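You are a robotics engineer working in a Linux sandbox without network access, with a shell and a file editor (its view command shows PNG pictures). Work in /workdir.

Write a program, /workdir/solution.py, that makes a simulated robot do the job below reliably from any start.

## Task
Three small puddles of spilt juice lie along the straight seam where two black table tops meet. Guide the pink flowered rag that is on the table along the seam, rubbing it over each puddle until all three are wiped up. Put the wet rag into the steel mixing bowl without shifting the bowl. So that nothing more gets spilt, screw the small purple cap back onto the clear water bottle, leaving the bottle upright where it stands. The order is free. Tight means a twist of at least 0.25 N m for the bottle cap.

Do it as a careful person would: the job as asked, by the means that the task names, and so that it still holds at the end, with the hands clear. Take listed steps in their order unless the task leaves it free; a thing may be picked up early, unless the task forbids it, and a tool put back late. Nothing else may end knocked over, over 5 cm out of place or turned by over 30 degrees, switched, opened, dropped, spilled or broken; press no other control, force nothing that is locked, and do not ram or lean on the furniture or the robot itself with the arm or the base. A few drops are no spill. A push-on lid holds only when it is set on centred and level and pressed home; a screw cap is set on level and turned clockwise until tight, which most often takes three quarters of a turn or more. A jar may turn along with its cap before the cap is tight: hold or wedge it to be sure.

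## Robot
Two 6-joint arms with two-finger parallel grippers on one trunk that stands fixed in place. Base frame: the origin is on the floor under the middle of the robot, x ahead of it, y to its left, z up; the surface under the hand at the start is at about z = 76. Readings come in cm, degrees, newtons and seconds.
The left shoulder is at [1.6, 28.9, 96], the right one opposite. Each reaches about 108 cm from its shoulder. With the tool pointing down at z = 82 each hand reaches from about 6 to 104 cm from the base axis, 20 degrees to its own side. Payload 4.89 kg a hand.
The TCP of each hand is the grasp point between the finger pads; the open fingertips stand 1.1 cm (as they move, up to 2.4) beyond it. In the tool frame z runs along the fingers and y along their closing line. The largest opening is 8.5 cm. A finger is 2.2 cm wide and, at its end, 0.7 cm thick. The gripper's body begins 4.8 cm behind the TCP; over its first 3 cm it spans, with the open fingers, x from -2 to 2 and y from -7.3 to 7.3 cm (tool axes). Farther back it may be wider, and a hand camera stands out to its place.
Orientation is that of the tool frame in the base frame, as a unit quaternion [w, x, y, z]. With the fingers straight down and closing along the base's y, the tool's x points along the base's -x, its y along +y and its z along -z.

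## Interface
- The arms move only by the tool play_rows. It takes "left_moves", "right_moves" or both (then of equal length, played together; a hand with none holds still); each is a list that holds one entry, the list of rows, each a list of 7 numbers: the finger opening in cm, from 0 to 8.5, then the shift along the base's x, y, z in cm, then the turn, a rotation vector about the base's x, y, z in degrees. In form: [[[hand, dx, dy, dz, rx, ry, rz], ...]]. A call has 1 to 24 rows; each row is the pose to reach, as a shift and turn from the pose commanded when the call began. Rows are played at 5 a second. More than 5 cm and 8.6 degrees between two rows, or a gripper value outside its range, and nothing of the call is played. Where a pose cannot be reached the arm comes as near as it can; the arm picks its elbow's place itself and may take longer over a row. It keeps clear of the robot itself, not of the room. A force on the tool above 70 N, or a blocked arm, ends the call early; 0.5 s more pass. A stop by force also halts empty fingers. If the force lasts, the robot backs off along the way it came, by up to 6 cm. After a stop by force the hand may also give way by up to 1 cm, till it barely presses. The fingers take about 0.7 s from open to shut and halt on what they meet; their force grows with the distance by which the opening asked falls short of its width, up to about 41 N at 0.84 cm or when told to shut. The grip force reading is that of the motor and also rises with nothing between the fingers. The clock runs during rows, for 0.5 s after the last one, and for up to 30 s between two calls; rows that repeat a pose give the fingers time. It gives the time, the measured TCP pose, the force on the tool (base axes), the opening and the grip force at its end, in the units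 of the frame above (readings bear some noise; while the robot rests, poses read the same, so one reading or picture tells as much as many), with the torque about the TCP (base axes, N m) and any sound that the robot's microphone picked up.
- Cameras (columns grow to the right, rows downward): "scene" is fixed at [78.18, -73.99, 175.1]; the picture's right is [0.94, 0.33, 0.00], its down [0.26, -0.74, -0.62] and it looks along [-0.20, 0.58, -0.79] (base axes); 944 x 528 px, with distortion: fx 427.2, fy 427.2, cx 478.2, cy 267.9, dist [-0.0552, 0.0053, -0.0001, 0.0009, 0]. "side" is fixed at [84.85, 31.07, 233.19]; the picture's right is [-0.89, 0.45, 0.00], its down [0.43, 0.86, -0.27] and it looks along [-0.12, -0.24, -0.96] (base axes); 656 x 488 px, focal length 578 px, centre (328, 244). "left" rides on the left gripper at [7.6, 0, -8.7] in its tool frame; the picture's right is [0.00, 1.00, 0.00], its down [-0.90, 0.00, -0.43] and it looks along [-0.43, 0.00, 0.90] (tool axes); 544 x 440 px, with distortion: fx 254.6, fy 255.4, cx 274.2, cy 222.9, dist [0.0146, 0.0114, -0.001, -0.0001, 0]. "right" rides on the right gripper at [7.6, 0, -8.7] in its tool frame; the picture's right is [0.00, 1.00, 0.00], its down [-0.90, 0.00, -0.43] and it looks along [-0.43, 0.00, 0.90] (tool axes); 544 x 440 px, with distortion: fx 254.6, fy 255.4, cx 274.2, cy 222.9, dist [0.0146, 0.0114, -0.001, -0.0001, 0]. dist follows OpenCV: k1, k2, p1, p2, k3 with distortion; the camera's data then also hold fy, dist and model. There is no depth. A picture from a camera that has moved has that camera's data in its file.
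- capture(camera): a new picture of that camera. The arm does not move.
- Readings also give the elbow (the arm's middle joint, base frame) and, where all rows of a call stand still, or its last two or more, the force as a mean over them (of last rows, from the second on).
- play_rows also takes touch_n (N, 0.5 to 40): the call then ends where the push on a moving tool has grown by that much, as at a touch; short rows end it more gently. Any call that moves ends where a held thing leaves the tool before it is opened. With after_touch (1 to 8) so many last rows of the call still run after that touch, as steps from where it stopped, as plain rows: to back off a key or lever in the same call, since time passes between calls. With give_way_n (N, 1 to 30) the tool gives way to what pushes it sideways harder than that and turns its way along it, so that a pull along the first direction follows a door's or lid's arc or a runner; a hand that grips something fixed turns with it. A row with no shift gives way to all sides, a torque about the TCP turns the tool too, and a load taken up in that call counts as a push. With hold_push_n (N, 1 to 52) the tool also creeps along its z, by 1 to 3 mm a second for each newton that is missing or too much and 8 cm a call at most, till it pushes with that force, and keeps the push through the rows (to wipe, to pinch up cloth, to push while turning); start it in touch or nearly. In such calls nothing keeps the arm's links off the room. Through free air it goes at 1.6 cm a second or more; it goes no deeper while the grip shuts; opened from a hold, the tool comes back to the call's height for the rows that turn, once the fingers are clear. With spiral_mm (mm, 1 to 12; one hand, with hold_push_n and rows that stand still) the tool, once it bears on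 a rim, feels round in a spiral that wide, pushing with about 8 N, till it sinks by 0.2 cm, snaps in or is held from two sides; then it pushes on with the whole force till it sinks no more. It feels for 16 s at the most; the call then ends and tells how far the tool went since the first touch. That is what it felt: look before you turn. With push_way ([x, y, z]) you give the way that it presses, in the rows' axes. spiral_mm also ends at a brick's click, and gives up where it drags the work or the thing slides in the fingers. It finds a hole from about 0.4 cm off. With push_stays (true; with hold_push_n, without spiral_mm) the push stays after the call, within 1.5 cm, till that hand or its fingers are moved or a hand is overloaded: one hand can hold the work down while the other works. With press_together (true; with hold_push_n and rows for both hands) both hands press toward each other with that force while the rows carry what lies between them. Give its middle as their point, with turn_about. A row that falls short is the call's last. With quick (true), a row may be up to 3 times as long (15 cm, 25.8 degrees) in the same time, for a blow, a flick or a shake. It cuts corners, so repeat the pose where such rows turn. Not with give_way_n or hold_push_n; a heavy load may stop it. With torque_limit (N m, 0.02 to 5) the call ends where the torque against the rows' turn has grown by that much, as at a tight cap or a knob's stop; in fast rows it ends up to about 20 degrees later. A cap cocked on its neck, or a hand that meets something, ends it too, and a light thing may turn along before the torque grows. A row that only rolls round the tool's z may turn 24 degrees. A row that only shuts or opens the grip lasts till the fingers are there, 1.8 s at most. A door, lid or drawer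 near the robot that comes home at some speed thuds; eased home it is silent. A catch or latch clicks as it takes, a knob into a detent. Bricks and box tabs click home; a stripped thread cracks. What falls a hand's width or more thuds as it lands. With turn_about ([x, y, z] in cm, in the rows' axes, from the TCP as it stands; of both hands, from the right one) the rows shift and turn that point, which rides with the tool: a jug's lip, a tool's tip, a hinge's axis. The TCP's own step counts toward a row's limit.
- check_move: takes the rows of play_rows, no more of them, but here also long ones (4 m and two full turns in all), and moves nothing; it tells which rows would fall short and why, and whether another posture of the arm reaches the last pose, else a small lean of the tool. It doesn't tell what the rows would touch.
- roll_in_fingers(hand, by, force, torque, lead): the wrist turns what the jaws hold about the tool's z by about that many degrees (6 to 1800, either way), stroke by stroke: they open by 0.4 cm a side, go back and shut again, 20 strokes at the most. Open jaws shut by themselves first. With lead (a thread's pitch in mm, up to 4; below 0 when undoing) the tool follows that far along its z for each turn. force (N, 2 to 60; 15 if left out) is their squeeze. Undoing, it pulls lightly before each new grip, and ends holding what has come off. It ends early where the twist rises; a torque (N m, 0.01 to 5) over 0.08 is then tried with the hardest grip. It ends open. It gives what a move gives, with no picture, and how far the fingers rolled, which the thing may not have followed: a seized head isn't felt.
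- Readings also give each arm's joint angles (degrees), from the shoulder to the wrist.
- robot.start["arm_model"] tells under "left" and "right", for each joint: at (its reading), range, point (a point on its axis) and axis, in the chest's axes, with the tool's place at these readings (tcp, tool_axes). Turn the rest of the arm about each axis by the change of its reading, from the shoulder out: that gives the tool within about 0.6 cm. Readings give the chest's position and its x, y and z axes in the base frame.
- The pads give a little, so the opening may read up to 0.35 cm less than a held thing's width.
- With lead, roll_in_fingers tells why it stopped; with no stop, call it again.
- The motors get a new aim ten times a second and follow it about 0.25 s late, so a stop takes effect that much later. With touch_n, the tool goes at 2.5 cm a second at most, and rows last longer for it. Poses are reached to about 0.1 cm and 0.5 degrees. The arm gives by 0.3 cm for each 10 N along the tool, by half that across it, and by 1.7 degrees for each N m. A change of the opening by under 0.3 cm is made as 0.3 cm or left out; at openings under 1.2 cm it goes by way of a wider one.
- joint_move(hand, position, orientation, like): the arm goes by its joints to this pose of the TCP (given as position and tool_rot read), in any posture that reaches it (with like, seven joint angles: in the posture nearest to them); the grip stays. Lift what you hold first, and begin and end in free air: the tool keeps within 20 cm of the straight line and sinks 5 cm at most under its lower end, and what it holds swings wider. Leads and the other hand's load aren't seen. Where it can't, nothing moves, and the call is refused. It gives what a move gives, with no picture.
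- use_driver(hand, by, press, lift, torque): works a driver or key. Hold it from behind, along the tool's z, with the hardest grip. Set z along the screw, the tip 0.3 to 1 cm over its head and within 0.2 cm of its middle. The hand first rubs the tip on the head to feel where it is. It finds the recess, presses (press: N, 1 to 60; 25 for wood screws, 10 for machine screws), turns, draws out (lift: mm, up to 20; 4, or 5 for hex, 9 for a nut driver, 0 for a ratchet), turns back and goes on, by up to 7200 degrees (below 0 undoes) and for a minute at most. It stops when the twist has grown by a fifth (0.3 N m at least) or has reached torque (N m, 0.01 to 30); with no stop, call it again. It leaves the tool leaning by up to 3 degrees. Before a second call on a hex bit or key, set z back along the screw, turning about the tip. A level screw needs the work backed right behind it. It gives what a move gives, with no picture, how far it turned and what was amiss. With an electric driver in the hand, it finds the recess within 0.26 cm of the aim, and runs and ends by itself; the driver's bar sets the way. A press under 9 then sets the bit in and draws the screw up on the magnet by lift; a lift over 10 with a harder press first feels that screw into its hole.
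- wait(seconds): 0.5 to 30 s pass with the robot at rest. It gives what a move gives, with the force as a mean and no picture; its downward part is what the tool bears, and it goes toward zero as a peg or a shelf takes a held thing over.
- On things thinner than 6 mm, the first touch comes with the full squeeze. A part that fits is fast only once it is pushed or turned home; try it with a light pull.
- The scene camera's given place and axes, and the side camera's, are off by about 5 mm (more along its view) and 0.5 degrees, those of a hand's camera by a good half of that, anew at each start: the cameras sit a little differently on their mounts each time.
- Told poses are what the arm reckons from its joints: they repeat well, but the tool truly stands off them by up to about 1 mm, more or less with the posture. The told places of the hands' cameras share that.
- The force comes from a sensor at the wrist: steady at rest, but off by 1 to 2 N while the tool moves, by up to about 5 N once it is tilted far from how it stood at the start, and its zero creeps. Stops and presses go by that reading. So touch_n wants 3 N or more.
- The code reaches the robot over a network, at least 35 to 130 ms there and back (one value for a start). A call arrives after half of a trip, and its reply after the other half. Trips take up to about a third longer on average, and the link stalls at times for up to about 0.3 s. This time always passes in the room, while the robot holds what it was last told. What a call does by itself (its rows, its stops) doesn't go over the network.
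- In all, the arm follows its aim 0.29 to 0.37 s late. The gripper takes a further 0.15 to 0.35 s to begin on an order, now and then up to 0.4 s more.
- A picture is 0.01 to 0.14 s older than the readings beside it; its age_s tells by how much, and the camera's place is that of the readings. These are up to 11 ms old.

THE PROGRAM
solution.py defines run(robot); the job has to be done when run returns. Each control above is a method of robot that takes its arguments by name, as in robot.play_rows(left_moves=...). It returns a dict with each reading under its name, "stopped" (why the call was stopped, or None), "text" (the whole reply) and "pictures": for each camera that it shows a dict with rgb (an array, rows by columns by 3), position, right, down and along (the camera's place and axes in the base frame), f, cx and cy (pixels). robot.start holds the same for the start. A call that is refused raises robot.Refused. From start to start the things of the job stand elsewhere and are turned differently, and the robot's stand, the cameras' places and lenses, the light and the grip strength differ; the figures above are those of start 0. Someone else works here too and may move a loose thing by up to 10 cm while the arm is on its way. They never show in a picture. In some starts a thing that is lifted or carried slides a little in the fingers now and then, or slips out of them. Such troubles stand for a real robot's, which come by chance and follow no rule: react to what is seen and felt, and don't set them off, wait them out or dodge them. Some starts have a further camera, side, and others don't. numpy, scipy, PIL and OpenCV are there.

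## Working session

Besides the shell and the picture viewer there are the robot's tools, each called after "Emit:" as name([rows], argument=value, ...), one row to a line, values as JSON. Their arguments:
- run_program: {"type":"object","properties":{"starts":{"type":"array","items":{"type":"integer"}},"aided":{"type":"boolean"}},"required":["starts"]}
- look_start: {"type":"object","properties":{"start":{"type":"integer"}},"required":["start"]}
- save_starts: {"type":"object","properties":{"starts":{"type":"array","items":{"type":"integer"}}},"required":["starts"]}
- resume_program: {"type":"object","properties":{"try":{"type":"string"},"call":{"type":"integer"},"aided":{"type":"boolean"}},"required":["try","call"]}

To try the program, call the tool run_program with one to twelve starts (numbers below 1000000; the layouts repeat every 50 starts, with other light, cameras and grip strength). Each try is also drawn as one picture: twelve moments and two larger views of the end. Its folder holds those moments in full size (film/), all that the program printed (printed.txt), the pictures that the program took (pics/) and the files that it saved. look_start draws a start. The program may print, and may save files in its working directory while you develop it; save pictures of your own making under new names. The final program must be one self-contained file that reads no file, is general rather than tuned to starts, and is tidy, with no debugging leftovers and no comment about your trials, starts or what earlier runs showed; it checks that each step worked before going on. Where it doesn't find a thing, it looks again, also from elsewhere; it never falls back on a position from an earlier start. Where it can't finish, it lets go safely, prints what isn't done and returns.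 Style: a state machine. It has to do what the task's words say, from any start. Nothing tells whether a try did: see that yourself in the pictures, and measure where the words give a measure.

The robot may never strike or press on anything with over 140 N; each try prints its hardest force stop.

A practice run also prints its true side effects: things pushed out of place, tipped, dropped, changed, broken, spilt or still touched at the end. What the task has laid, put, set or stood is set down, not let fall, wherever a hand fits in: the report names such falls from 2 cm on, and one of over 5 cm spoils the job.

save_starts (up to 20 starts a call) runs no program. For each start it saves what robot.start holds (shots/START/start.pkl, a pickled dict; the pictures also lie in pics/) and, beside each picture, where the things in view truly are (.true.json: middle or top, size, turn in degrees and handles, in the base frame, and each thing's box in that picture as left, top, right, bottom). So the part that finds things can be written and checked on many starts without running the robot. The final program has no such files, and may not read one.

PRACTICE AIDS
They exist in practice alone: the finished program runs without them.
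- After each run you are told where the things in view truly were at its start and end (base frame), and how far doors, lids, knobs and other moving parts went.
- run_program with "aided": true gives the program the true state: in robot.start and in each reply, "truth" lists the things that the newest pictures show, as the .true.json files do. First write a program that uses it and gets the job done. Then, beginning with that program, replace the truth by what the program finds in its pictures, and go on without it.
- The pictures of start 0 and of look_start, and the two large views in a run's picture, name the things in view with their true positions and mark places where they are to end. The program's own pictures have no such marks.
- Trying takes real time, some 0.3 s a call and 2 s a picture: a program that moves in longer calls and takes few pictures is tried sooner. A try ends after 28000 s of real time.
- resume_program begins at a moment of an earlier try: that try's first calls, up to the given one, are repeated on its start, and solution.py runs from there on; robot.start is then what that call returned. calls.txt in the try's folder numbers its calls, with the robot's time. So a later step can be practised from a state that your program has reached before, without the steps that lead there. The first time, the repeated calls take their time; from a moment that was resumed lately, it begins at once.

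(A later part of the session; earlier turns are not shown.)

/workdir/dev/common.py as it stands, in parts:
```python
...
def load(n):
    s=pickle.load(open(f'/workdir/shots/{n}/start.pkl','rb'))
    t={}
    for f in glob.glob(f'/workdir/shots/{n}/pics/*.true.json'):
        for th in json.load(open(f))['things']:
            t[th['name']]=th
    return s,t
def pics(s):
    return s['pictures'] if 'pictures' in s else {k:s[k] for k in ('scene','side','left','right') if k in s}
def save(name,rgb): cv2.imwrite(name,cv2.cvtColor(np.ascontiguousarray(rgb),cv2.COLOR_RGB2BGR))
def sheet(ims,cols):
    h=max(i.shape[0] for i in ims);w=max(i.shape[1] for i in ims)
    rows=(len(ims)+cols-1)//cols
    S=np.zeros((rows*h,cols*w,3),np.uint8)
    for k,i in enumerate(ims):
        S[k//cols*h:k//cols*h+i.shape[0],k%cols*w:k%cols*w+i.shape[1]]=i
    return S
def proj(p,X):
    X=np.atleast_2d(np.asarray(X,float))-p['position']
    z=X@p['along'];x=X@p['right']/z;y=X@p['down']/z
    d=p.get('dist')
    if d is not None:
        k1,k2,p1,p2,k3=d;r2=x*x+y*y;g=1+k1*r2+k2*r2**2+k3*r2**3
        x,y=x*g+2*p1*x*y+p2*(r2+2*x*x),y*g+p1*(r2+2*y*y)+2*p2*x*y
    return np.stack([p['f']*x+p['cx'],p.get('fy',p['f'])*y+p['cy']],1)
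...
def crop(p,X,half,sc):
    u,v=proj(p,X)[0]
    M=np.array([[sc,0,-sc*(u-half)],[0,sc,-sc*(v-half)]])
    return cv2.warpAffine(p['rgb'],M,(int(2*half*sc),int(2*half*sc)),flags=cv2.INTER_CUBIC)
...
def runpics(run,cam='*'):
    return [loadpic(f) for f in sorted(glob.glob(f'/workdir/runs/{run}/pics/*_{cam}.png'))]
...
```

View /workdir/dev/a.png

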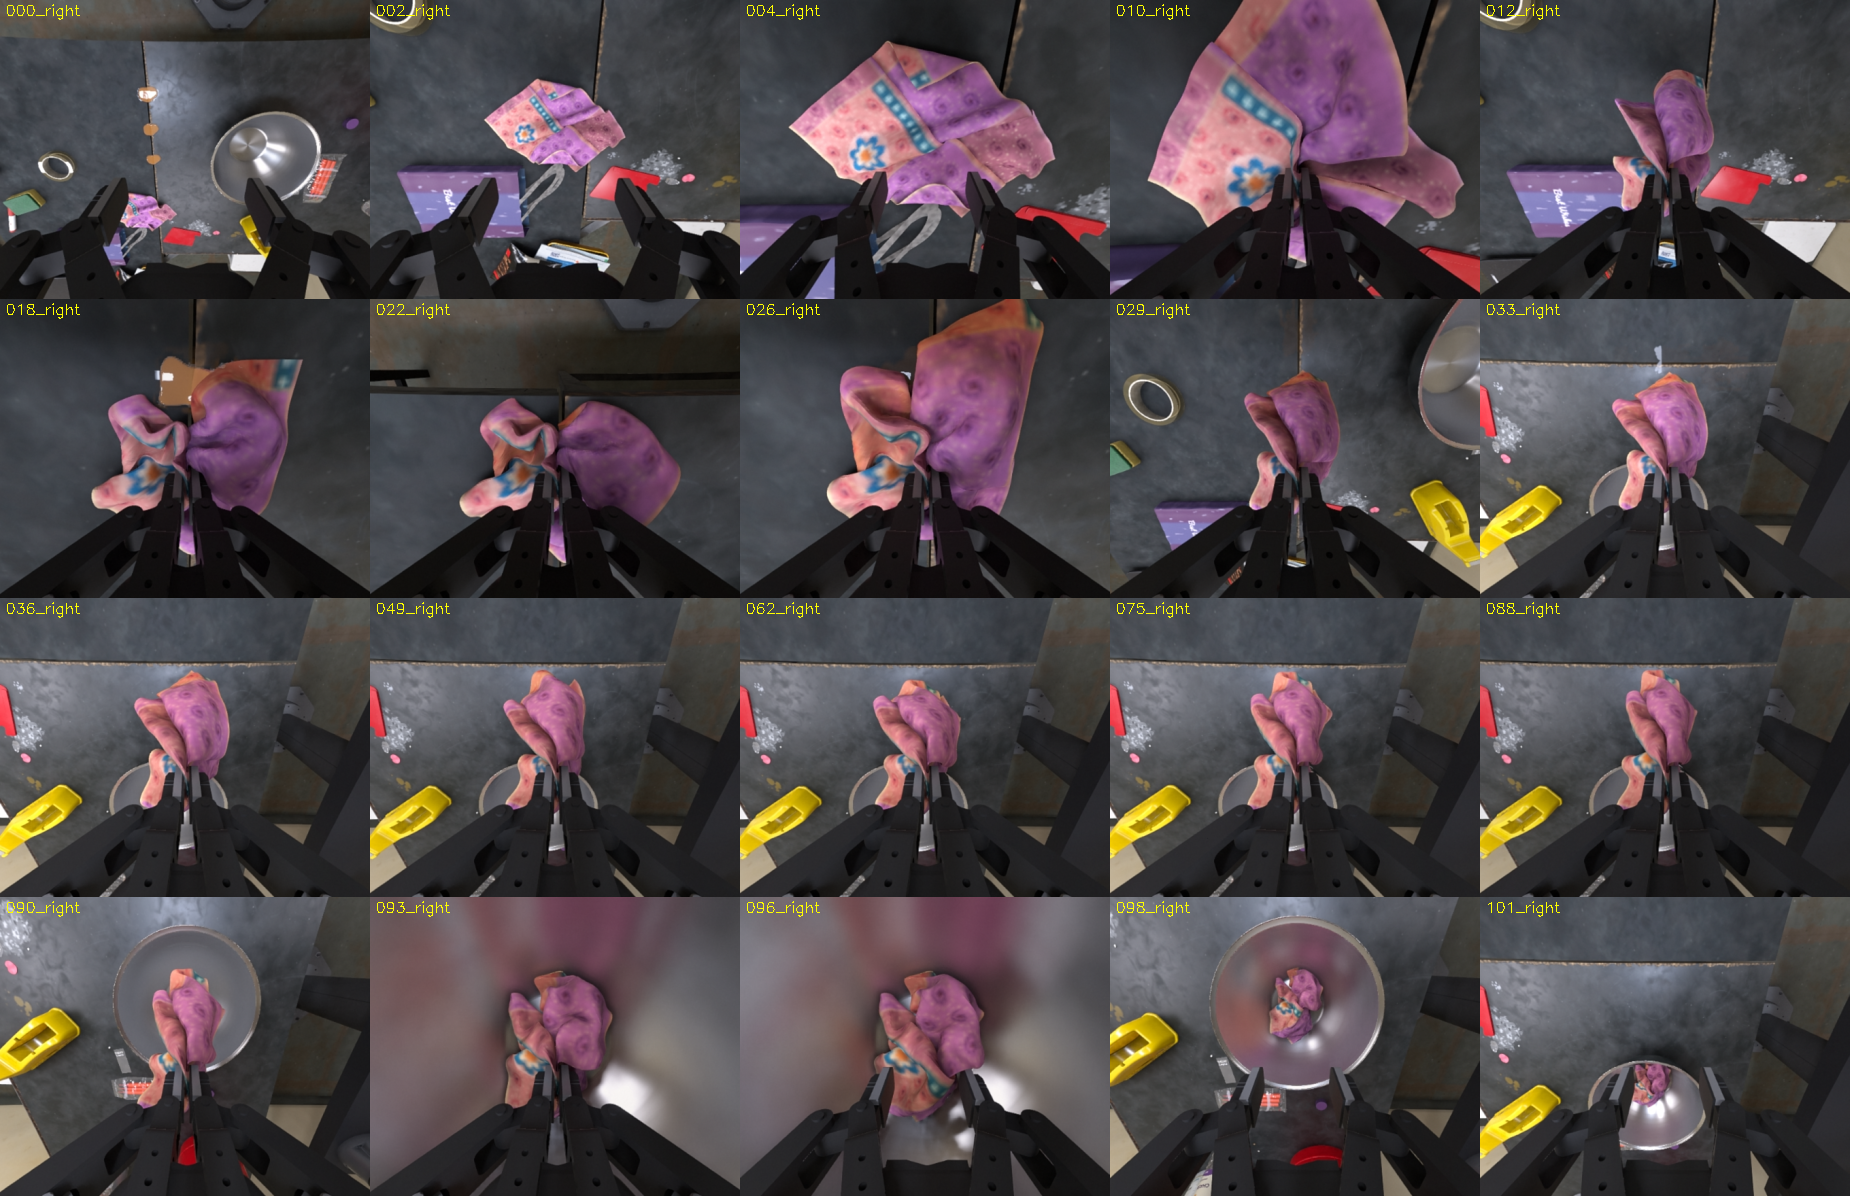

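```bash
mkdir -p /workdir/dev/src; cd /workdir/dev; cat > src/a_head.py <<'E'
"""Wipe up three puddles with the rag, put the rag into the bowl and screw the cap onto the bottle.

Lengths are in cm, angles in degrees, forces in N and twists in N m, all in the robot's base frame.
"""
import itertools

import cv2
import numpy as np
from scipy.optimize import least_squares
from scipy.spatial.transform import Rotation

TABLE = 76.0
WORK_AREA = (25.0, 115.0, -85.0, 75.0)

# Sizes of the things; heights are measured from the table.
CAP_RADIUS, CAP_HEIGHT = 1.52, 1.4
BOWL_RADIUS, BOWL_HEIGHT = 12.75, 12.4
BUCKET_RADIUS, BUCKET_HEIGHT = 14.3, 27.0
BOTTLE_RADIUS, BOTTLE_HEIGHT = 2.93, 23.5
BAND_FOOT, LABEL_FOOT, LABEL_TOP = 7.8, 9.5, 14.7


def unit(vector):
    return np.asarray(vector, float) / np.linalg.norm(vector)


def at(xy, z):
    return np.array([xy[0], xy[1], z], float)


def heading(degrees):
    """Level unit vectors with the given bearings."""
    angle = np.radians(degrees)
    return np.stack([np.cos(angle), np.sin(angle), np.zeros_like(angle)], -1)


def around(xy, half):
    return xy[0] - half, xy[0] + half, xy[1] - half, xy[1] + half


def grid(area, cell, z):
    xs, ys = np.meshgrid(np.arange(area[0], area[1], cell), np.arange(area[2], area[3], cell))
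    return np.dstack([xs, ys, np.full_like(xs, z)])


def disc(radius):
    size = 2 * int(round(radius)) + 1
    return cv2.getStructuringElement(cv2.MORPH_ELLIPSE, (size, size))


E
cat > src/b_vision.py <<'E'
# ---------------------------------------------------------------- seeing

class View:
    """A picture with its camera. Its tones (purple, warm, light) are relative to the table top's."""

    def __init__(self, picture):
        self.origin = np.array(picture["position"], float)
        self.axes = np.array([picture[key] for key in ("right", "down", "along")], float)
        self.focal = np.array([picture["f"], picture.get("fy", picture["f"])], float)
        self.centre = np.array([picture["cx"], picture["cy"]], float)
        self.lens = np.zeros(5) if picture.get("dist") is None else np.array(picture["dist"], float)
        self.rgb = cv2.GaussianBlur(picture["rgb"].astype(np.float32), (0, 0), 0.6)
        red, green, blue = cv2.split(np.log(self.rgb + 8))
        self.tones = np.dstack([(red + blue) / 2 - green, red - blue, (red + green + blue) / 3])
        top = self.sample(grid((40, 100, -70, 50), 1.0, TABLE)).reshape(-1, 3)
        top = top[(abs(top[:, 0]) < 0.1) & (abs(top[:, 1]) < 0.3) & (abs(top[:, 2] - 4.4) < 0.55)]
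        self.tones -= np.median(top, 0) if len(top) > 100 else np.float32([0, 0, 4.4])

    def project(self, points):
        local = (np.asarray(points, float) - self.origin) @ self.axes.T
        depth = np.maximum(local[..., 2], 1e-6)
        x, y = local[..., 0] / depth, local[..., 1] / depth
        r2 = np.minimum(x * x + y * y, 3.0)
        k1, k2, p1, p2, k3 = self.lens
        gain = 1 + r2 * (k1 + r2 * (k2 + r2 * k3))
        bent = np.stack([x * gain + 2 * p1 * x * y + p2 * (r2 + 2 * x * x),
                         y * gain + 2 * p2 * x * y + p1 * (r2 + 2 * y * y)], -1)
        return np.where((r2 < 3.0)[..., None], bent * self.focal + self.centre, -1000.0)

    def pixels(self, places, image=None):
        """The tones (or another image's values) at a 2-D array of pixel places; NaN off the picture."""
        image = self.tones if image is None else image
        return cv2.remap(image, places.astype(np.float32), None, cv2.INTER_LINEAR,
                         borderMode=cv2.BORDER_CONSTANT, borderValue=(np.nan,) * 4)

    def sample(self, points):
        return self.pixels(self.project(points))

    def sharpness(self, xy):
        """Pixels per cm at a place on the table."""
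        return self.focal[0] / np.linalg.norm(at(xy, TABLE) - self.origin)


def is_juice(tones):
    purple, warm, light = np.moveaxis(tones, -1, 0)
    return (warm > 0.4) & (purple > -0.2) & (purple < 0.04) & (light > 0.05)


def is_purple(tones):
    purple, warm, _ = np.moveaxis(tones, -1, 0)
    return (purple > 0.17) & (warm > -0.5) & (warm < 0.25)


def is_pink(tones):
    purple, warm, light = np.moveaxis(tones, -1, 0)
    return (purple > 0.07) & (purple < 0.55) & (warm > -0.05) & (warm < 0.85) & (light > 0.15)


def is_red(tones):
    return (tones[..., 0] > 0.55) & (tones[..., 1] > 1.0)


def patches(mask, points):
    """Yield each connected patch of a mask over a grid as (its cells, middle, area, length / width)."""
    cell = points[0, 1, 0] - points[0, 0, 0]
    count, labels, stats, _ = cv2.connectedComponentsWithStats(mask.astype(np.uint8))
    for label in range(1, count):
        area = stats[label, cv2.CC_STAT_AREA] * cell ** 2
        if area > 2.0:
            cells = labels == label
            xy = points[cells][:, :2]
            narrow, long = np.linalg.eigvalsh(np.cov(xy.T)) + cell ** 2 / 12
            yield cells, xy.mean(0), area, np.sqrt(long / narrow)


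def agree(sightings, within):
    """Merge (place, weight) sightings that lie close together; the best supported come first."""
    groups = []
    for place, weight in sorted(sightings, key=lambda sighting: -sighting[1]):
        near = [group for group in groups if np.linalg.norm(group[0][0] - place) < within]
        if near:
            near[0].append((place, weight))
        else:
            groups.append([(place, weight)])
    merged = [(np.average([p for p, _ in group], 0, [w ** 2 for _, w in group]), sum(w for _, w in group))
              for group in groups]
    return sorted(merged, key=lambda sighting: -sighting[1])


def find_puddles(views):
    """The middles of three juice-coloured patches in a row, the nearest first, or None."""
    points = grid(WORK_AREA, 0.33, TABLE)
    sightings = []
    for view in views:
        tones = view.sample(points)
        juice = is_juice(tones)
        glint = (tones[..., 2] > 0.6) & (abs(tones[..., 0]) < 0.08)
        wet = cv2.morphologyEx((juice | glint).astype(np.uint8), cv2.MORPH_OPEN, disc(2))
        for cells, middle, area, stretch in patches(wet, points):
            if 5 < area < 45 and stretch < 2 and juice[cells].mean() > 0.15:
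                sightings.append((middle, juice[cells].mean() * min(view.sharpness(middle), 6)))
    best, most = None, 0
    for trio in itertools.combinations(agree(sightings, 3.0)[:8], 3):
        row = np.array([place for place, _ in trio])
        _, spread, ways = np.linalg.svd(row - row.mean(0))
        row = row[np.argsort(row @ ways[0] * np.sign(ways[0, 0]))]
        gaps = np.linalg.norm(np.diff(row, axis=0), axis=1)
        support = sum(weight for _, weight in trio)
        if spread[1] < 1.5 and 4 < gaps.min() and gaps.max() < 22 and support > most:
            best, most = row, support
    return best


def rag_patches(view):
    """Yield the pink patches that may be the rag as (middle, area, points, their distance from the hem)."""
    points = grid(WORK_AREA, 0.5, TABLE + 1.5)
    tones = view.sample(points)
    cloth = cv2.morphologyEx(is_pink(tones).astype(np.uint8), cv2.MORPH_CLOSE, disc(3))
    cloth = cv2.morphologyEx(cloth, cv2.MORPH_OPEN, disc(3))
    for cells, middle, area, stretch in patches(cloth, points):
        purple, warm, _ = tones[cells].T
        violet, salmon = np.mean((purple > 0.22) & (warm < 0.35)), np.mean((purple < 0.22) & (warm > 0.25))
        if 35 < area < 700 and stretch < 3.5 and violet > 0.1 and salmon > 0.05:
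            outline = cv2.findContours(cells.astype(np.uint8), cv2.RETR_EXTERNAL, cv2.CHAIN_APPROX_SIMPLE)[0]
            solid = cv2.fillPoly(np.zeros(cells.shape, np.uint8), outline, 1)
            inset = cv2.distanceTransform(solid, cv2.DIST_L2, 5) * 0.5
            yield middle, area, points[solid > 0], inset[solid > 0]


def find_rag(views):
    """The middle of the rag, or None."""
    found = agree([(middle, np.sqrt(area)) for view in views for middle, area, _, _ in rag_patches(view)], 9.0)
    return found[0][0] if found else None


def best_cell(scores, points):
    row, column = np.unravel_index(np.argmax(scores), scores.shape)
    return points[row, column, :2], scores[row, column]


def ring_kernel(inner, outer, cell):
    reach = np.arange(-int(outer / cell) - 1, int(outer / cell) + 2) * cell
    radius = np.hypot(*np.meshgrid(reach, reach))
    kernel = ((radius >= inner) & (radius <= outer)).astype(np.float32)
    return kernel / kernel.sum()


def find_bowl(views):
    """The middle of the bowl, from its rim, a thin bright circle, or None."""
    cell = 0.4
    points = grid(WORK_AREA, cell, TABLE + BOWL_HEIGHT)
    shares = []
    for view in views:
        tones = view.sample(points)
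        steel = (abs(tones[..., 0]) < 0.15) & (abs(tones[..., 1]) < 0.45)
        ridge = cv2.morphologyEx(np.nan_to_num(tones[..., 2], nan=5.0), cv2.MORPH_TOPHAT, disc(3))
        line = cv2.dilate((np.clip(ridge / 0.25, 0, 1) * steel).astype(np.float32), disc(1))
        on, inside, outside = (cv2.filter2D(line, -1, ring_kernel(radius - 0.3, radius + 0.3, cell),
                                            borderType=cv2.BORDER_CONSTANT)
                               for radius in BOWL_RADIUS + np.array([0, -2.0, 2.0]))
        shares.append(on - (inside + outside) / 2)
    place, _ = best_cell(sum(cv2.GaussianBlur(share, (0, 0), 2) for share in shares), points)
    near = np.linalg.norm(points[..., :2] - place, axis=-1) < 2.5
    sightings = [best_cell(share * near, points) for share in shares]
    sightings = [(xy, share * view.sharpness(xy)) for (xy, share), view in zip(sightings, views) if share > 0.3]
    return agree(sightings, 5.0)[0][0] if sightings else None


def find_bucket(views):
    """The middle of the big red bucket, from the edge of its lid, or None."""
    points = grid(WORK_AREA, 0.5, TABLE + BUCKET_HEIGHT - 0.7)
    score = 0
    for view in views:
        tones = view.sample(points)
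        red = is_red(tones).astype(np.float32)
        other = np.isfinite(tones[..., 0]).astype(np.float32) - red
        lid, edge, beyond = (cv2.filter2D(image, -1, ring_kernel(inner, outer, 0.5), borderType=cv2.BORDER_CONSTANT)
                             for image, inner, outer in ((red - 3 * other, 0, BUCKET_RADIUS),
                                                         (red, BUCKET_RADIUS - 2, BUCKET_RADIUS),
                                                         (red, BUCKET_RADIUS, BUCKET_RADIUS + 2)))
        score = score + np.maximum(edge - beyond + 0.3 * lid, 0)
    place, best = best_cell(score, points)
    return place if best > 0.5 else None


def cap_sightings(view):
    """Yield each small, round, lone purple patch on the table as (place, weight)."""
    points = grid(WORK_AREA, 0.25, TABLE + 0.6 * CAP_HEIGHT)
    tones = view.sample(points)
    coloured = tones[..., 0] > 0.12
    for cells, middle, area, stretch in patches(is_purple(tones), points):
        if 3.5 < area < 17 and stretch < 2:
            beside = abs(np.linalg.norm(points[..., :2] - middle, axis=-1) - 3.7) < 0.7
            if coloured[beside].mean() < 0.2 and np.median(tones[cells, 2]) > -0.7:
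                yield middle, min(view.sharpness(middle), 8) / stretch


def find_cap(views):
    """The place of the cap on the table, or None."""
    found = agree([sighting for view in views for sighting in cap_sightings(view)], 3.0)
    return found[0][0] if found else None


def label_scores(view, points):
    """How much a bottle standing at each point would match: a purple band below a cream label."""
    towards = np.degrees(np.arctan2(view.origin[1] - points[..., 1], view.origin[0] - points[..., 0]))

    def share(test, heights):
        hits = []
        for height, side in itertools.product(heights, (-40, 0, 40)):
            hits.append(test(view.sample(points + BOTTLE_RADIUS * heading(towards + side) + [0, 0, height])))
        return np.mean(hits, 0)

    def cream(tones):
        purple, warm, light = np.moveaxis(tones, -1, 0)
        return (abs(purple) < 0.12) & (warm > 0.1) & (warm < 0.65) & (light > 0.1)

    band = share(lambda t: np.clip(np.nan_to_num(t[..., 0]) / 0.2, 0, 1) * (t[..., 1] < 0.45), [BAND_FOOT + 0.7])
    label = share(cream, np.linspace(LABEL_FOOT + 1, LABEL_TOP - 0.8, 4))
    clear = share(lambda t: (abs(t[..., 0]) < 0.12) & (t[..., 1] < 0.25), [BAND_FOOT - 2.5, BAND_FOOT - 5])
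    return band * label * clear


def find_bottle(views, area=WORK_AREA):
    """The place where the bottle stands, or None."""
    points = grid(area, 0.5, TABLE)
    scores = [label_scores(view, points).astype(np.float32) for view in views]
    place, _ = best_cell(sum(cv2.GaussianBlur(cv2.dilate(score, disc(2)), (0, 0), 1.5) for score in scores), points)
    near = np.linalg.norm(points[..., :2] - place, axis=-1) < 3.0
    sightings = [best_cell(cv2.GaussianBlur(score, (0, 0), 0.7) * near, points) for score in scores]
    sightings = [(xy, score * view.sharpness(xy)) for (xy, score), view in zip(sightings, views) if score > 0.2]
    return agree(sightings, 6.0)[0][0] if sightings else None


E
cat > t1.py <<'E'
import sys,time,warnings
from common import *
exec(open('src/a_head.py').read()+open('src/b_vision.py').read())
use=sys.argv[1].split(',')
def e(a,b): return '  -- ' if a is None else f'{np.linalg.norm(a-b):5.1f}'
for n in range(50):
    s,t=load(n);t0=time.time()
    V=[View(pics(s)[c]) for c in use]
    off=np.array(t['water bottle']['centre'][:2])-[87.2,41.1]
    pu=find_puddles(V)
    print(n,'pud',None if pu is None else np.round(pu-off,1).tolist(),'rag',e(find_rag(V),off+[91.3,-42.1]),'bowl',e(find_bowl(V),np.array(t['steel mixing bowl']['centre'][:2])),
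      'buck',e(find_bucket(V),off+[55.6,50.3]),'cap',e(find_cap(V),off+[57,22]),'bot',e(find_bottle(V),off+[87.2,41.1]),round(time.time()-t0,1))
E
python3 t1.py scene,left,right
```

```text
0 pud [[49.0, -35.1], [59.1, -35.3], [69.1, -35.0]] rag   0.8 bowl   0.2 buck   3.2 cap   0.1 bot   2.4 0.9
1 pud [[49.2, -35.6], [59.0, -35.4], [68.9, -35.2]] rag   2.5 bowl   0.1 buck   0.3 cap   0.2 bot   0.8 0.8
2 pud [[49.7, -34.1], [59.3, -34.3], [69.3, -34.3]] rag   2.8 bowl   0.9 buck   0.4 cap   0.7 bot   1.6 0.9
3 pud [[49.3, -35.0], [59.2, -35.1], [69.2, -35.0]] rag   0.8 bowl   0.3 buck   1.2 cap   0.3 bot   0.2 0.8
4 pud [[48.7, -35.8], [58.9, -35.3], [68.8, -35.3]] rag   1.8 bowl   0.2 buck   1.3 cap   0.3 bot   1.3 0.7
5 pud [[49.2, -35.1], [59.1, -35.2], [68.9, -35.2]] rag   1.1 bowl   0.4 buck   1.8 cap   0.3 bot   0.8 0.8
6 pud [[47.4, -34.8], [58.7, -35.5], [68.5, -35.3]] rag   1.5 bowl   0.5 buck   1.4 cap   0.1 bot   1.2 0.7
7 pud [[48.9, -34.3], [59.1, -34.8], [69.0, -34.8]] rag   1.6 bowl   0.2 buck   0.3 cap   0.3 bot   1.6 0.8
8 pud [[48.6, -35.0], [58.6, -35.0], [68.6, -35.4]] rag   1.9 bowl   0.5 buck   0.4 cap   0.7 bot   1.1 0.7
9 pud [[49.5, -35.5], [59.5, -35.8], [69.4, -36.0]] rag   0.5 bowl   0.7 buck   3.8 cap   0.7 bot   1.8 0.7
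10 pud [[49.4, -34.7], [59.2, -35.0], [69.3, -35.1]] rag   1.3 bowl   0.3 buck   1.5 cap   0.3 bot   1.3 0.8
11 pud [[48.9, -35.0], [58.9, -34.9], [68.9, -35.0]] rag   1.9 bowl   0.4 buck   0.4 cap   0.5 bot   1.4 1.0
12 pud [[48.7, -34.9], [58.8, -35.0], [68.6, -35.0]] rag   2.4 bowl   0.3 buck   0.8 cap   0.2 bot   0.2 0.8
13 pud [[48.8, -34.9], [58.8, -35.0], [68.7, -35.0]] rag   1.8 bowl   0.5 buck   1.1 cap   0.4 bot   1.0 0.6
14 pud [[48.8, -34.8], [58.8, -34.6], [68.7, -34.5]] rag   2.2 bowl   0.3 buck   0.4 cap   0.5 bot   0.3 0.5
15 pud [[48.3, -35.6], [58.6, -35.6], [68.6, -35.5]] rag   1.2 bowl   0.7 buck   2.8 cap   0.2 bot   0.1 0.6
16 pud [[49.0, -34.2], [59.0, -34.3], [69.1, -34.7]] rag   1.2 bowl   0.1 buck   0.8 cap   0.3 bot   1.4 0.6
17 pud [[50.1, -33.7], [59.6, -34.4], [69.6, -34.3]] rag   2.0 bowl   0.6 buck   2.1 cap   0.5 bot   1.6 0.7
18 pud [[51.1, -34.0], [60.0, -34.6], [69.8, -34.7]] rag   2.4 bowl   0.2 buck   2.9 cap   0.6 bot   1.5 0.8
19 pud [[50.1, -34.4], [59.4, -35.0], [69.5, -35.0]] rag   1.9 bowl   0.4 buck   1.6 cap   0.2 bot   1.2 0.7
20 pud [[48.8, -35.1], [58.9, -35.1], [68.8, -35.0]] rag   1.5 bowl   0.1 buck   0.9 cap   0.4 bot   0.9 0.7
21 pud [[49.3, -34.9], [59.2, -34.9], [69.2, -34.9]] rag   1.9 bowl   0.4 buck   1.2 cap   0.3 bot   1.4 0.8
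22 pud [[48.4, -35.3], [58.9, -35.5], [68.8, -35.6]] rag   1.2 bowl   0.3 buck   1.7 cap   0.2 bot   1.8 0.8
23 pud [[48.1, -34.4], [58.2, -34.5], [68.4, -35.1]] rag   1.8 bowl   0.5 buck   0.2 cap   0.6 bot   0.7 0.8
24 pud [[47.8, -34.3], [58.4, -35.0], [68.5, -34.9]] rag   1.6 bowl   0.2 buck   2.9 cap   0.3 bot   2.2 0.9
25 pud [[49.2, -35.5], [59.1, -35.5], [68.9, -35.5]] rag   1.8 bowl   0.4 buck   0.5 cap   0.2 bot   0.5 0.8
26 pud [[48.9, -35.8], [58.9, -36.4], [68.9, -35.9]] rag   0.9 bowl   0.5 buck   0.8 cap   0.5 bot  77.2 0.8
27 pud [[49.1, -34.9], [58.9, -35.1], [68.9, -35.0]] rag   1.3 bowl   0.1 buck   0.8 cap   0.1 bot   0.9 0.8
28 pud [[47.3, -34.6], [58.3, -34.8], [68.2, -34.8]] rag   2.5 bowl   0.5 buck   0.9 cap   0.4 bot   1.8 0.7
29 pud [[49.5, -34.0], [59.1, -34.9], [69.1, -34.8]] rag   2.7 bowl   0.4 buck   0.9 cap   0.3 bot   1.2 0.8
30 pud [[48.4, -35.4], [58.7, -35.5], [68.6, -35.4]] rag   1.3 bowl   0.6 buck   2.8 cap   0.6 bot   1.4 0.8
31 pud [[49.2, -35.6], [59.9, -35.4], [69.2, -35.5]] rag   1.5 bowl   0.4 buck   1.2 cap   0.6 bot  74.5 0.8
32 pud [[48.4, -37.1], [58.9, -35.7], [68.9, -35.6]] rag   1.4 bowl   0.4 buck   1.4 cap   0.4 bot   0.5 0.8
33 pud [[48.9, -35.2], [58.7, -35.2], [68.9, -35.2]] rag   1.0 bowl   0.3 buck   2.5 cap   0.4 bot   2.5 0.8
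34 pud [[49.5, -34.8], [59.3, -35.2], [69.3, -35.1]] rag   1.5 bowl   0.2 buck   1.6 cap   0.2 bot   0.3 0.8
35 pud [[49.0, -36.3], [59.3, -35.8], [69.2, -35.6]] rag   2.5 bowl   0.3 buck   0.8 cap   0.1 bot   0.3 0.8
36 pud [[48.0, -34.0], [58.6, -34.7], [68.6, -35.0]] rag   2.1 bowl   0.4 buck   2.0 cap   0.5 bot   2.5 0.9
37 pud [[49.2, -34.3], [59.3, -34.4], [69.3, -34.3]] rag   2.0 bowl   0.3 buck   1.7 cap   0.2 bot   2.7 0.8
38 pud [[48.9, -37.7], [58.8, -36.4], [68.8, -36.0]] rag   1.4 bowl   0.3 buck   8.8 cap   0.3 bot   4.1 0.8
39 pud [[48.8, -33.7], [59.1, -34.6], [69.1, -34.7]] rag   1.1 bowl   0.2 buck   1.5 cap   0.1 bot   2.4 0.7
40 pud [[48.7, -33.8], [58.8, -35.9], [69.0, -35.9]] rag   1.1 bowl   0.5 buck   2.5 cap   0.3 bot   1.1 0.8
41 pud [[49.3, -35.4], [59.3, -35.6], [69.3, -35.6]] rag   0.8 bowl   0.5 buck   2.0 cap   0.6 bot   1.1 0.7
42 pud [[49.4, -35.8], [59.3, -35.7], [69.3, -35.6]] rag   1.6 bowl   0.3 buck   3.8 cap   0.3 bot   0.6 0.8
43 pud [[48.6, -35.0], [59.0, -34.7], [69.0, -34.6]] rag   2.3 bowl   0.3 buck   0.6 cap   0.5 bot   0.7 0.8
44 pud [[48.9, -35.3], [58.9, -35.0], [68.8, -35.5]] rag   1.9 bowl   0.3 buck   2.3 cap   0.6 bot   1.3 0.8
45 pud [[49.0, -35.0], [58.9, -35.4], [69.1, -35.3]] rag   1.4 bowl   0.0 buck   1.2 cap   0.2 bot   1.9 0.8
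46 pud [[49.3, -35.0], [59.3, -35.1], [69.4, -35.0]] rag   1.5 bowl   0.2 buck   1.4 cap   0.3 bot   1.2 0.7
47 pud [[48.4, -36.7], [58.7, -36.0], [68.7, -36.0]] rag   1.0 bowl   0.4 buck   3.3 cap   0.3 bot   2.1 0.8
48 pud [[48.8, -35.3], [58.7, -35.3], [68.7, -35.3]] rag   1.2 bowl   0.5 buck   0.3 cap   0.2 bot   0.7 0.8
49 pud [[49.4, -34.1], [59.3, -34.1], [69.1, -34.2]] rag   2.9 bowl   0.7 buck   1.9 cap   0.7 bot  73.9 0.8
```

```bash
cd /workdir/dev; cat > src/c_fit.py <<'E'
def label_outline(view, xy, side_heights, top_turns):
    """Pixel places and outward normals along the label's two flanks and the near part of its top edge."""
    to_camera = view.origin[:2] - xy
    towards = np.degrees(np.arctan2(to_camera[1], to_camera[0]))
    graze = np.degrees(np.arccos(BOTTLE_RADIUS / np.linalg.norm(to_camera)))
    foot, up = at(xy, TABLE), np.array([0, 0, 1.0])
    points, along, outward = [], [], []
    for sign in (-1, 1):
        radial = heading(np.full(len(side_heights), towards + sign * graze))
        points.append(foot + BOTTLE_RADIUS * radial + np.outer(side_heights, up))
        along.append(np.tile(up, (len(side_heights), 1)))
        outward.append(radial)
    radial = heading(towards + graze * top_turns)
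    points.append(foot + BOTTLE_RADIUS * radial + LABEL_TOP * up)
    along.append(np.cross(up, radial))
    outward.append(np.tile(up, (len(radial), 1)))
    points, along, outward = map(np.vstack, (points, along, outward))
    places = view.project(points)
    normals = (view.project(points + 0.01 * along) - places)[:, ::-1] * [1, -1]
    normals *= np.sign(np.sum(normals * (view.project(points + 0.01 * outward) - places), 1))[:, None]
    return places, normals / np.linalg.norm(normals, axis=1, keepdims=True)


def fit_bottle(view, xy):
    """The bottle's axis from the edges of its label in a close view, or None where they don't fit."""
    samples = np.linspace(LABEL_FOOT + 0.8, LABEL_TOP - 0.8, 14), np.linspace(-0.8, 0.8, 40)
    creamy = view.rgb @ np.float32([1.0, 0.5, -1.0])
    for reach in (7.0, 3.0, 2.0):
        places, normals = label_outline(view, xy, *samples)
        steps = np.arange(-reach - 0.5, reach + 0.51, 0.125)
        profiles = np.nan_to_num(view.pixels(places[:, None] + steps[:, None] * normals[:, None], creamy))
        falls = np.maximum(profiles[:, :-8] - profiles[:, 8:], 0)
        steps = steps[4:-4]
        weights = falls ** 2 * (abs(steps - steps[falls.argmax(1)][:, None]) <= 1.25) + 1e-9
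        edges = places + normals * (weights @ steps / weights.sum(1))[:, None]

        def misses(trial):
            return np.sum((label_outline(view, trial, *samples)[0] - edges) * normals, 1)

        fit = least_squares(misses, xy, loss="cauchy", f_scale=0.15 * reach)
        xy = fit.x
    return xy if np.mean(abs(fit.fun) < 0.7) > 0.6 else None


E
cat > t2.py <<'E'
from common import *
exec(open('src/a_head.py').read()+open('src/b_vision.py').read()+open('src/c_fit.py').read())
np.set_printoptions(suppress=True,precision=3)
P=runpics('005_start1','left')[3:]+[p for p in runpics('006_start1','left') if 55<int(p['name'][:3])<79]
rng=np.random.default_rng(0);ims=[];A=[];B=[]
for p in P:
    v=View(p);c=find_bottle([v],around((87,41),15))
    r=[fit_bottle(v,np.array([87.2,41.1])+rng.normal(0,.25,2)) for i in range(4)]
    print(p['name'],c,*r)
    if r[0] is not None:
        u,w=proj(p,[87.2,41.07,90])[0];im=crop(p,[87.2,41.07,90],44,5)
        pl,nn=label_outline(v,r[0],np.linspace(LABEL_FOOT + 0.8, LABEL_TOP - 0.8, 14), np.linspace(-0.8, 0.8, 40))
        for q in pl: cv2.circle(im,(int(round((q[0]-u+44)*5)),int(round((q[1]-w+44)*5))),1,(0,255,0),-1)
        ims.append(im)
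        if int(p['name'][:3])>=62:
            y=v.axes[0,:2];x=np.array([-y[1],y[0]])
            A.append(np.c_[np.eye(2),x,y]);B.append(r[0])
A=np.vstack(A);B=np.concatenate(B);s=np.linalg.lstsq(A,B,rcond=None)[0];print(s,(A@s-B).reshape(-1,2))
save('a.png',sheet(ims,4))
E
python3 t2.py; sed -n 5,12p ../runs/006_start1/printed.txt | cut -c1-250
```

```text
038_left [87. 41.] None None None None
040_left [87. 41.] [87.206 41.008] [87.203 41.006] [87.205 41.007] [87.202 41.006]
042_left [87. 41.] None None None None
058_left None None None None None
060_left [87. 41.] None None None None
062_left [87. 41.] None None None None
065_left None None None None None
067_left None None None None None
070_left [87. 41.] None None None None
072_left None None None None None
075_left [87. 41.] None None None None
077_left None None None None None
go t 10.8 right [57.02 21.98 78.01] rv [ 0.1 -0.1 90. ] F [0.7, 0.2, 0.9] T [-0.02, 0.07, 0.01] w 5.03 g 0.2 stop stopped in row 8 (right hand): the force on the tool changed by as much as was asked; the commanded pose now lies on the row's line, as 
go t 11.7 right [56.99 21.98 78.39] rv [ 0.1 -0.4 90. ] F [0.1, -0.2, 0.1] T [0.03, 0.03, -0.03] w 5.03 g 0.0 stop None []
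grip t 13.6 right [56.99 21.98 78.4 ] rv [ 0.1 -0.4 90. ] F [0.2, -0.3, 0.2] T [0.04, 0.04, -0.03] w 3.03 g 17.5 stop None []
go t 14.6 right [57.01 22.06 82.05] rv [ 0.1 -0.4 90. ] F [0.4, -0.4, 0.0] T [0.04, 0.05, 0.01] w 3.03 g 17.6 stop None []
go t 16.1 right [46.03 11.95 82.  ] rv [ 0.1 -0.4 90. ] F [0.2, -0.2, -0.1] T [0.0, 0.0, -0.01] w 3.03 g 18.0 stop None []
go t 17.0 right [45.99 12.03 78.48] rv [ 0.1 -0.3 90. ] F [0.5, -0.1, -0.1] T [0.01, 0.05, 0.01] w 3.03 g 17.7 stop None []
grip t 18.9 right [45.98 12.01 78.47] rv [ 0.1 -0.3 90. ] F [0.4, -0.2, -0.3] T [0.03, 0.05, 0.02] w 4.96 g 0.0 stop None []
go t 20.6 right [ 45.97  12.01 100.01] rv [ 0.1 -0.4 90. ] F [0.3, -0.3, -0.6] T [0.01, 0.02, 0.03] w 5.0 g 0.0 stop None []<string>:305: RuntimeWarning: invalid value encountered in divide
<string>:289: RuntimeWarning: invalid value encountered in arccos
Traceback (most recent call last):
  File "/workdir/dev/t2.py", line 18, in <module>
    A=np.vstack(A);B=np.concatenate(B);s=np.linalg.lstsq(A,B,rcond=None)[0];print(s,(A@s-B).reshape(-1,2))
ValueError: need at least one array to concatenate
```

View /workdir/dev/a.png

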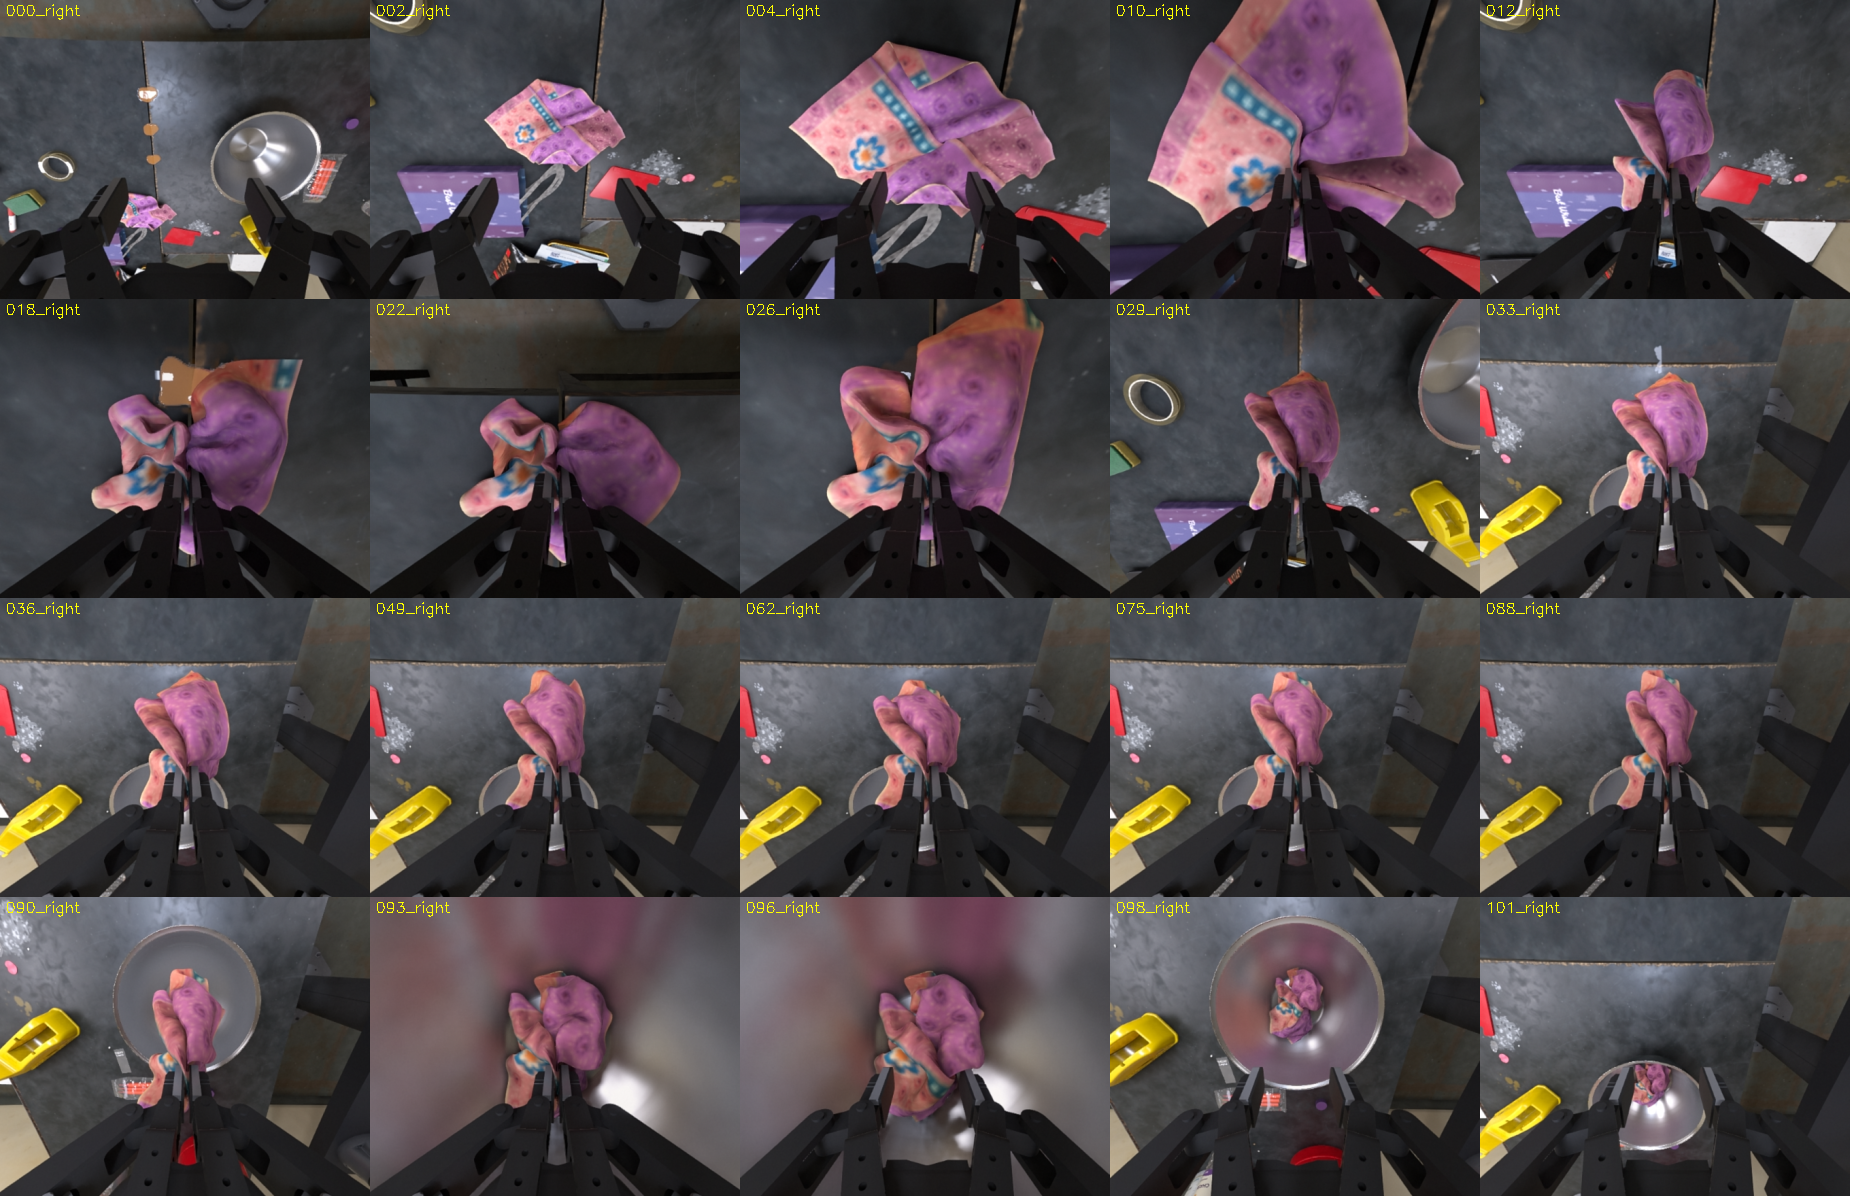

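```bash
cd /workdir/dev; cat > t3.py <<'E'
from common import *
exec(open('src/a_head.py').read()+open('src/b_vision.py').read()+open('src/c_fit.py').read())
np.set_printoptions(suppress=True,precision=3)
P=runpics('005_start1','left')[3:]+[p for p in runpics('006_start1','left') if 55<int(p['name'][:3])<79]
ims=[]
for p in P:
    v=View(p)
    u,w=proj(p,[87.2,41.07,89])[0]
    q=dict(p);cr=v.rgb @ np.float32([1.0, 0.5, -1.0]);q['rgb']=np.dstack([np.clip(cr*1.8,0,255).astype(np.uint8)]*3)
    im=crop(q,[87.2,41.07,89],44,5)
    pl,nn=label_outline(v,np.array([87.2,41.07]),np.linspace(LABEL_FOOT + 0.8, LABEL_TOP - 0.8, 6), np.linspace(-0.8, 0.8, 14))
    for a,n in zip(pl,nn):
        f=lambda q:(int(round((q[0]-u+44)*5)),int(round((q[1]-w+44)*5)))
        cv2.circle(im,f(a),1,(0,255,0),-1);cv2.line(im,f(a+n),f(a+3*n),(255,0,0))
    ims.append(im)
save('a.png',sheet(ims,4))
E
python3 t3.py
```

```text
(no output)
```

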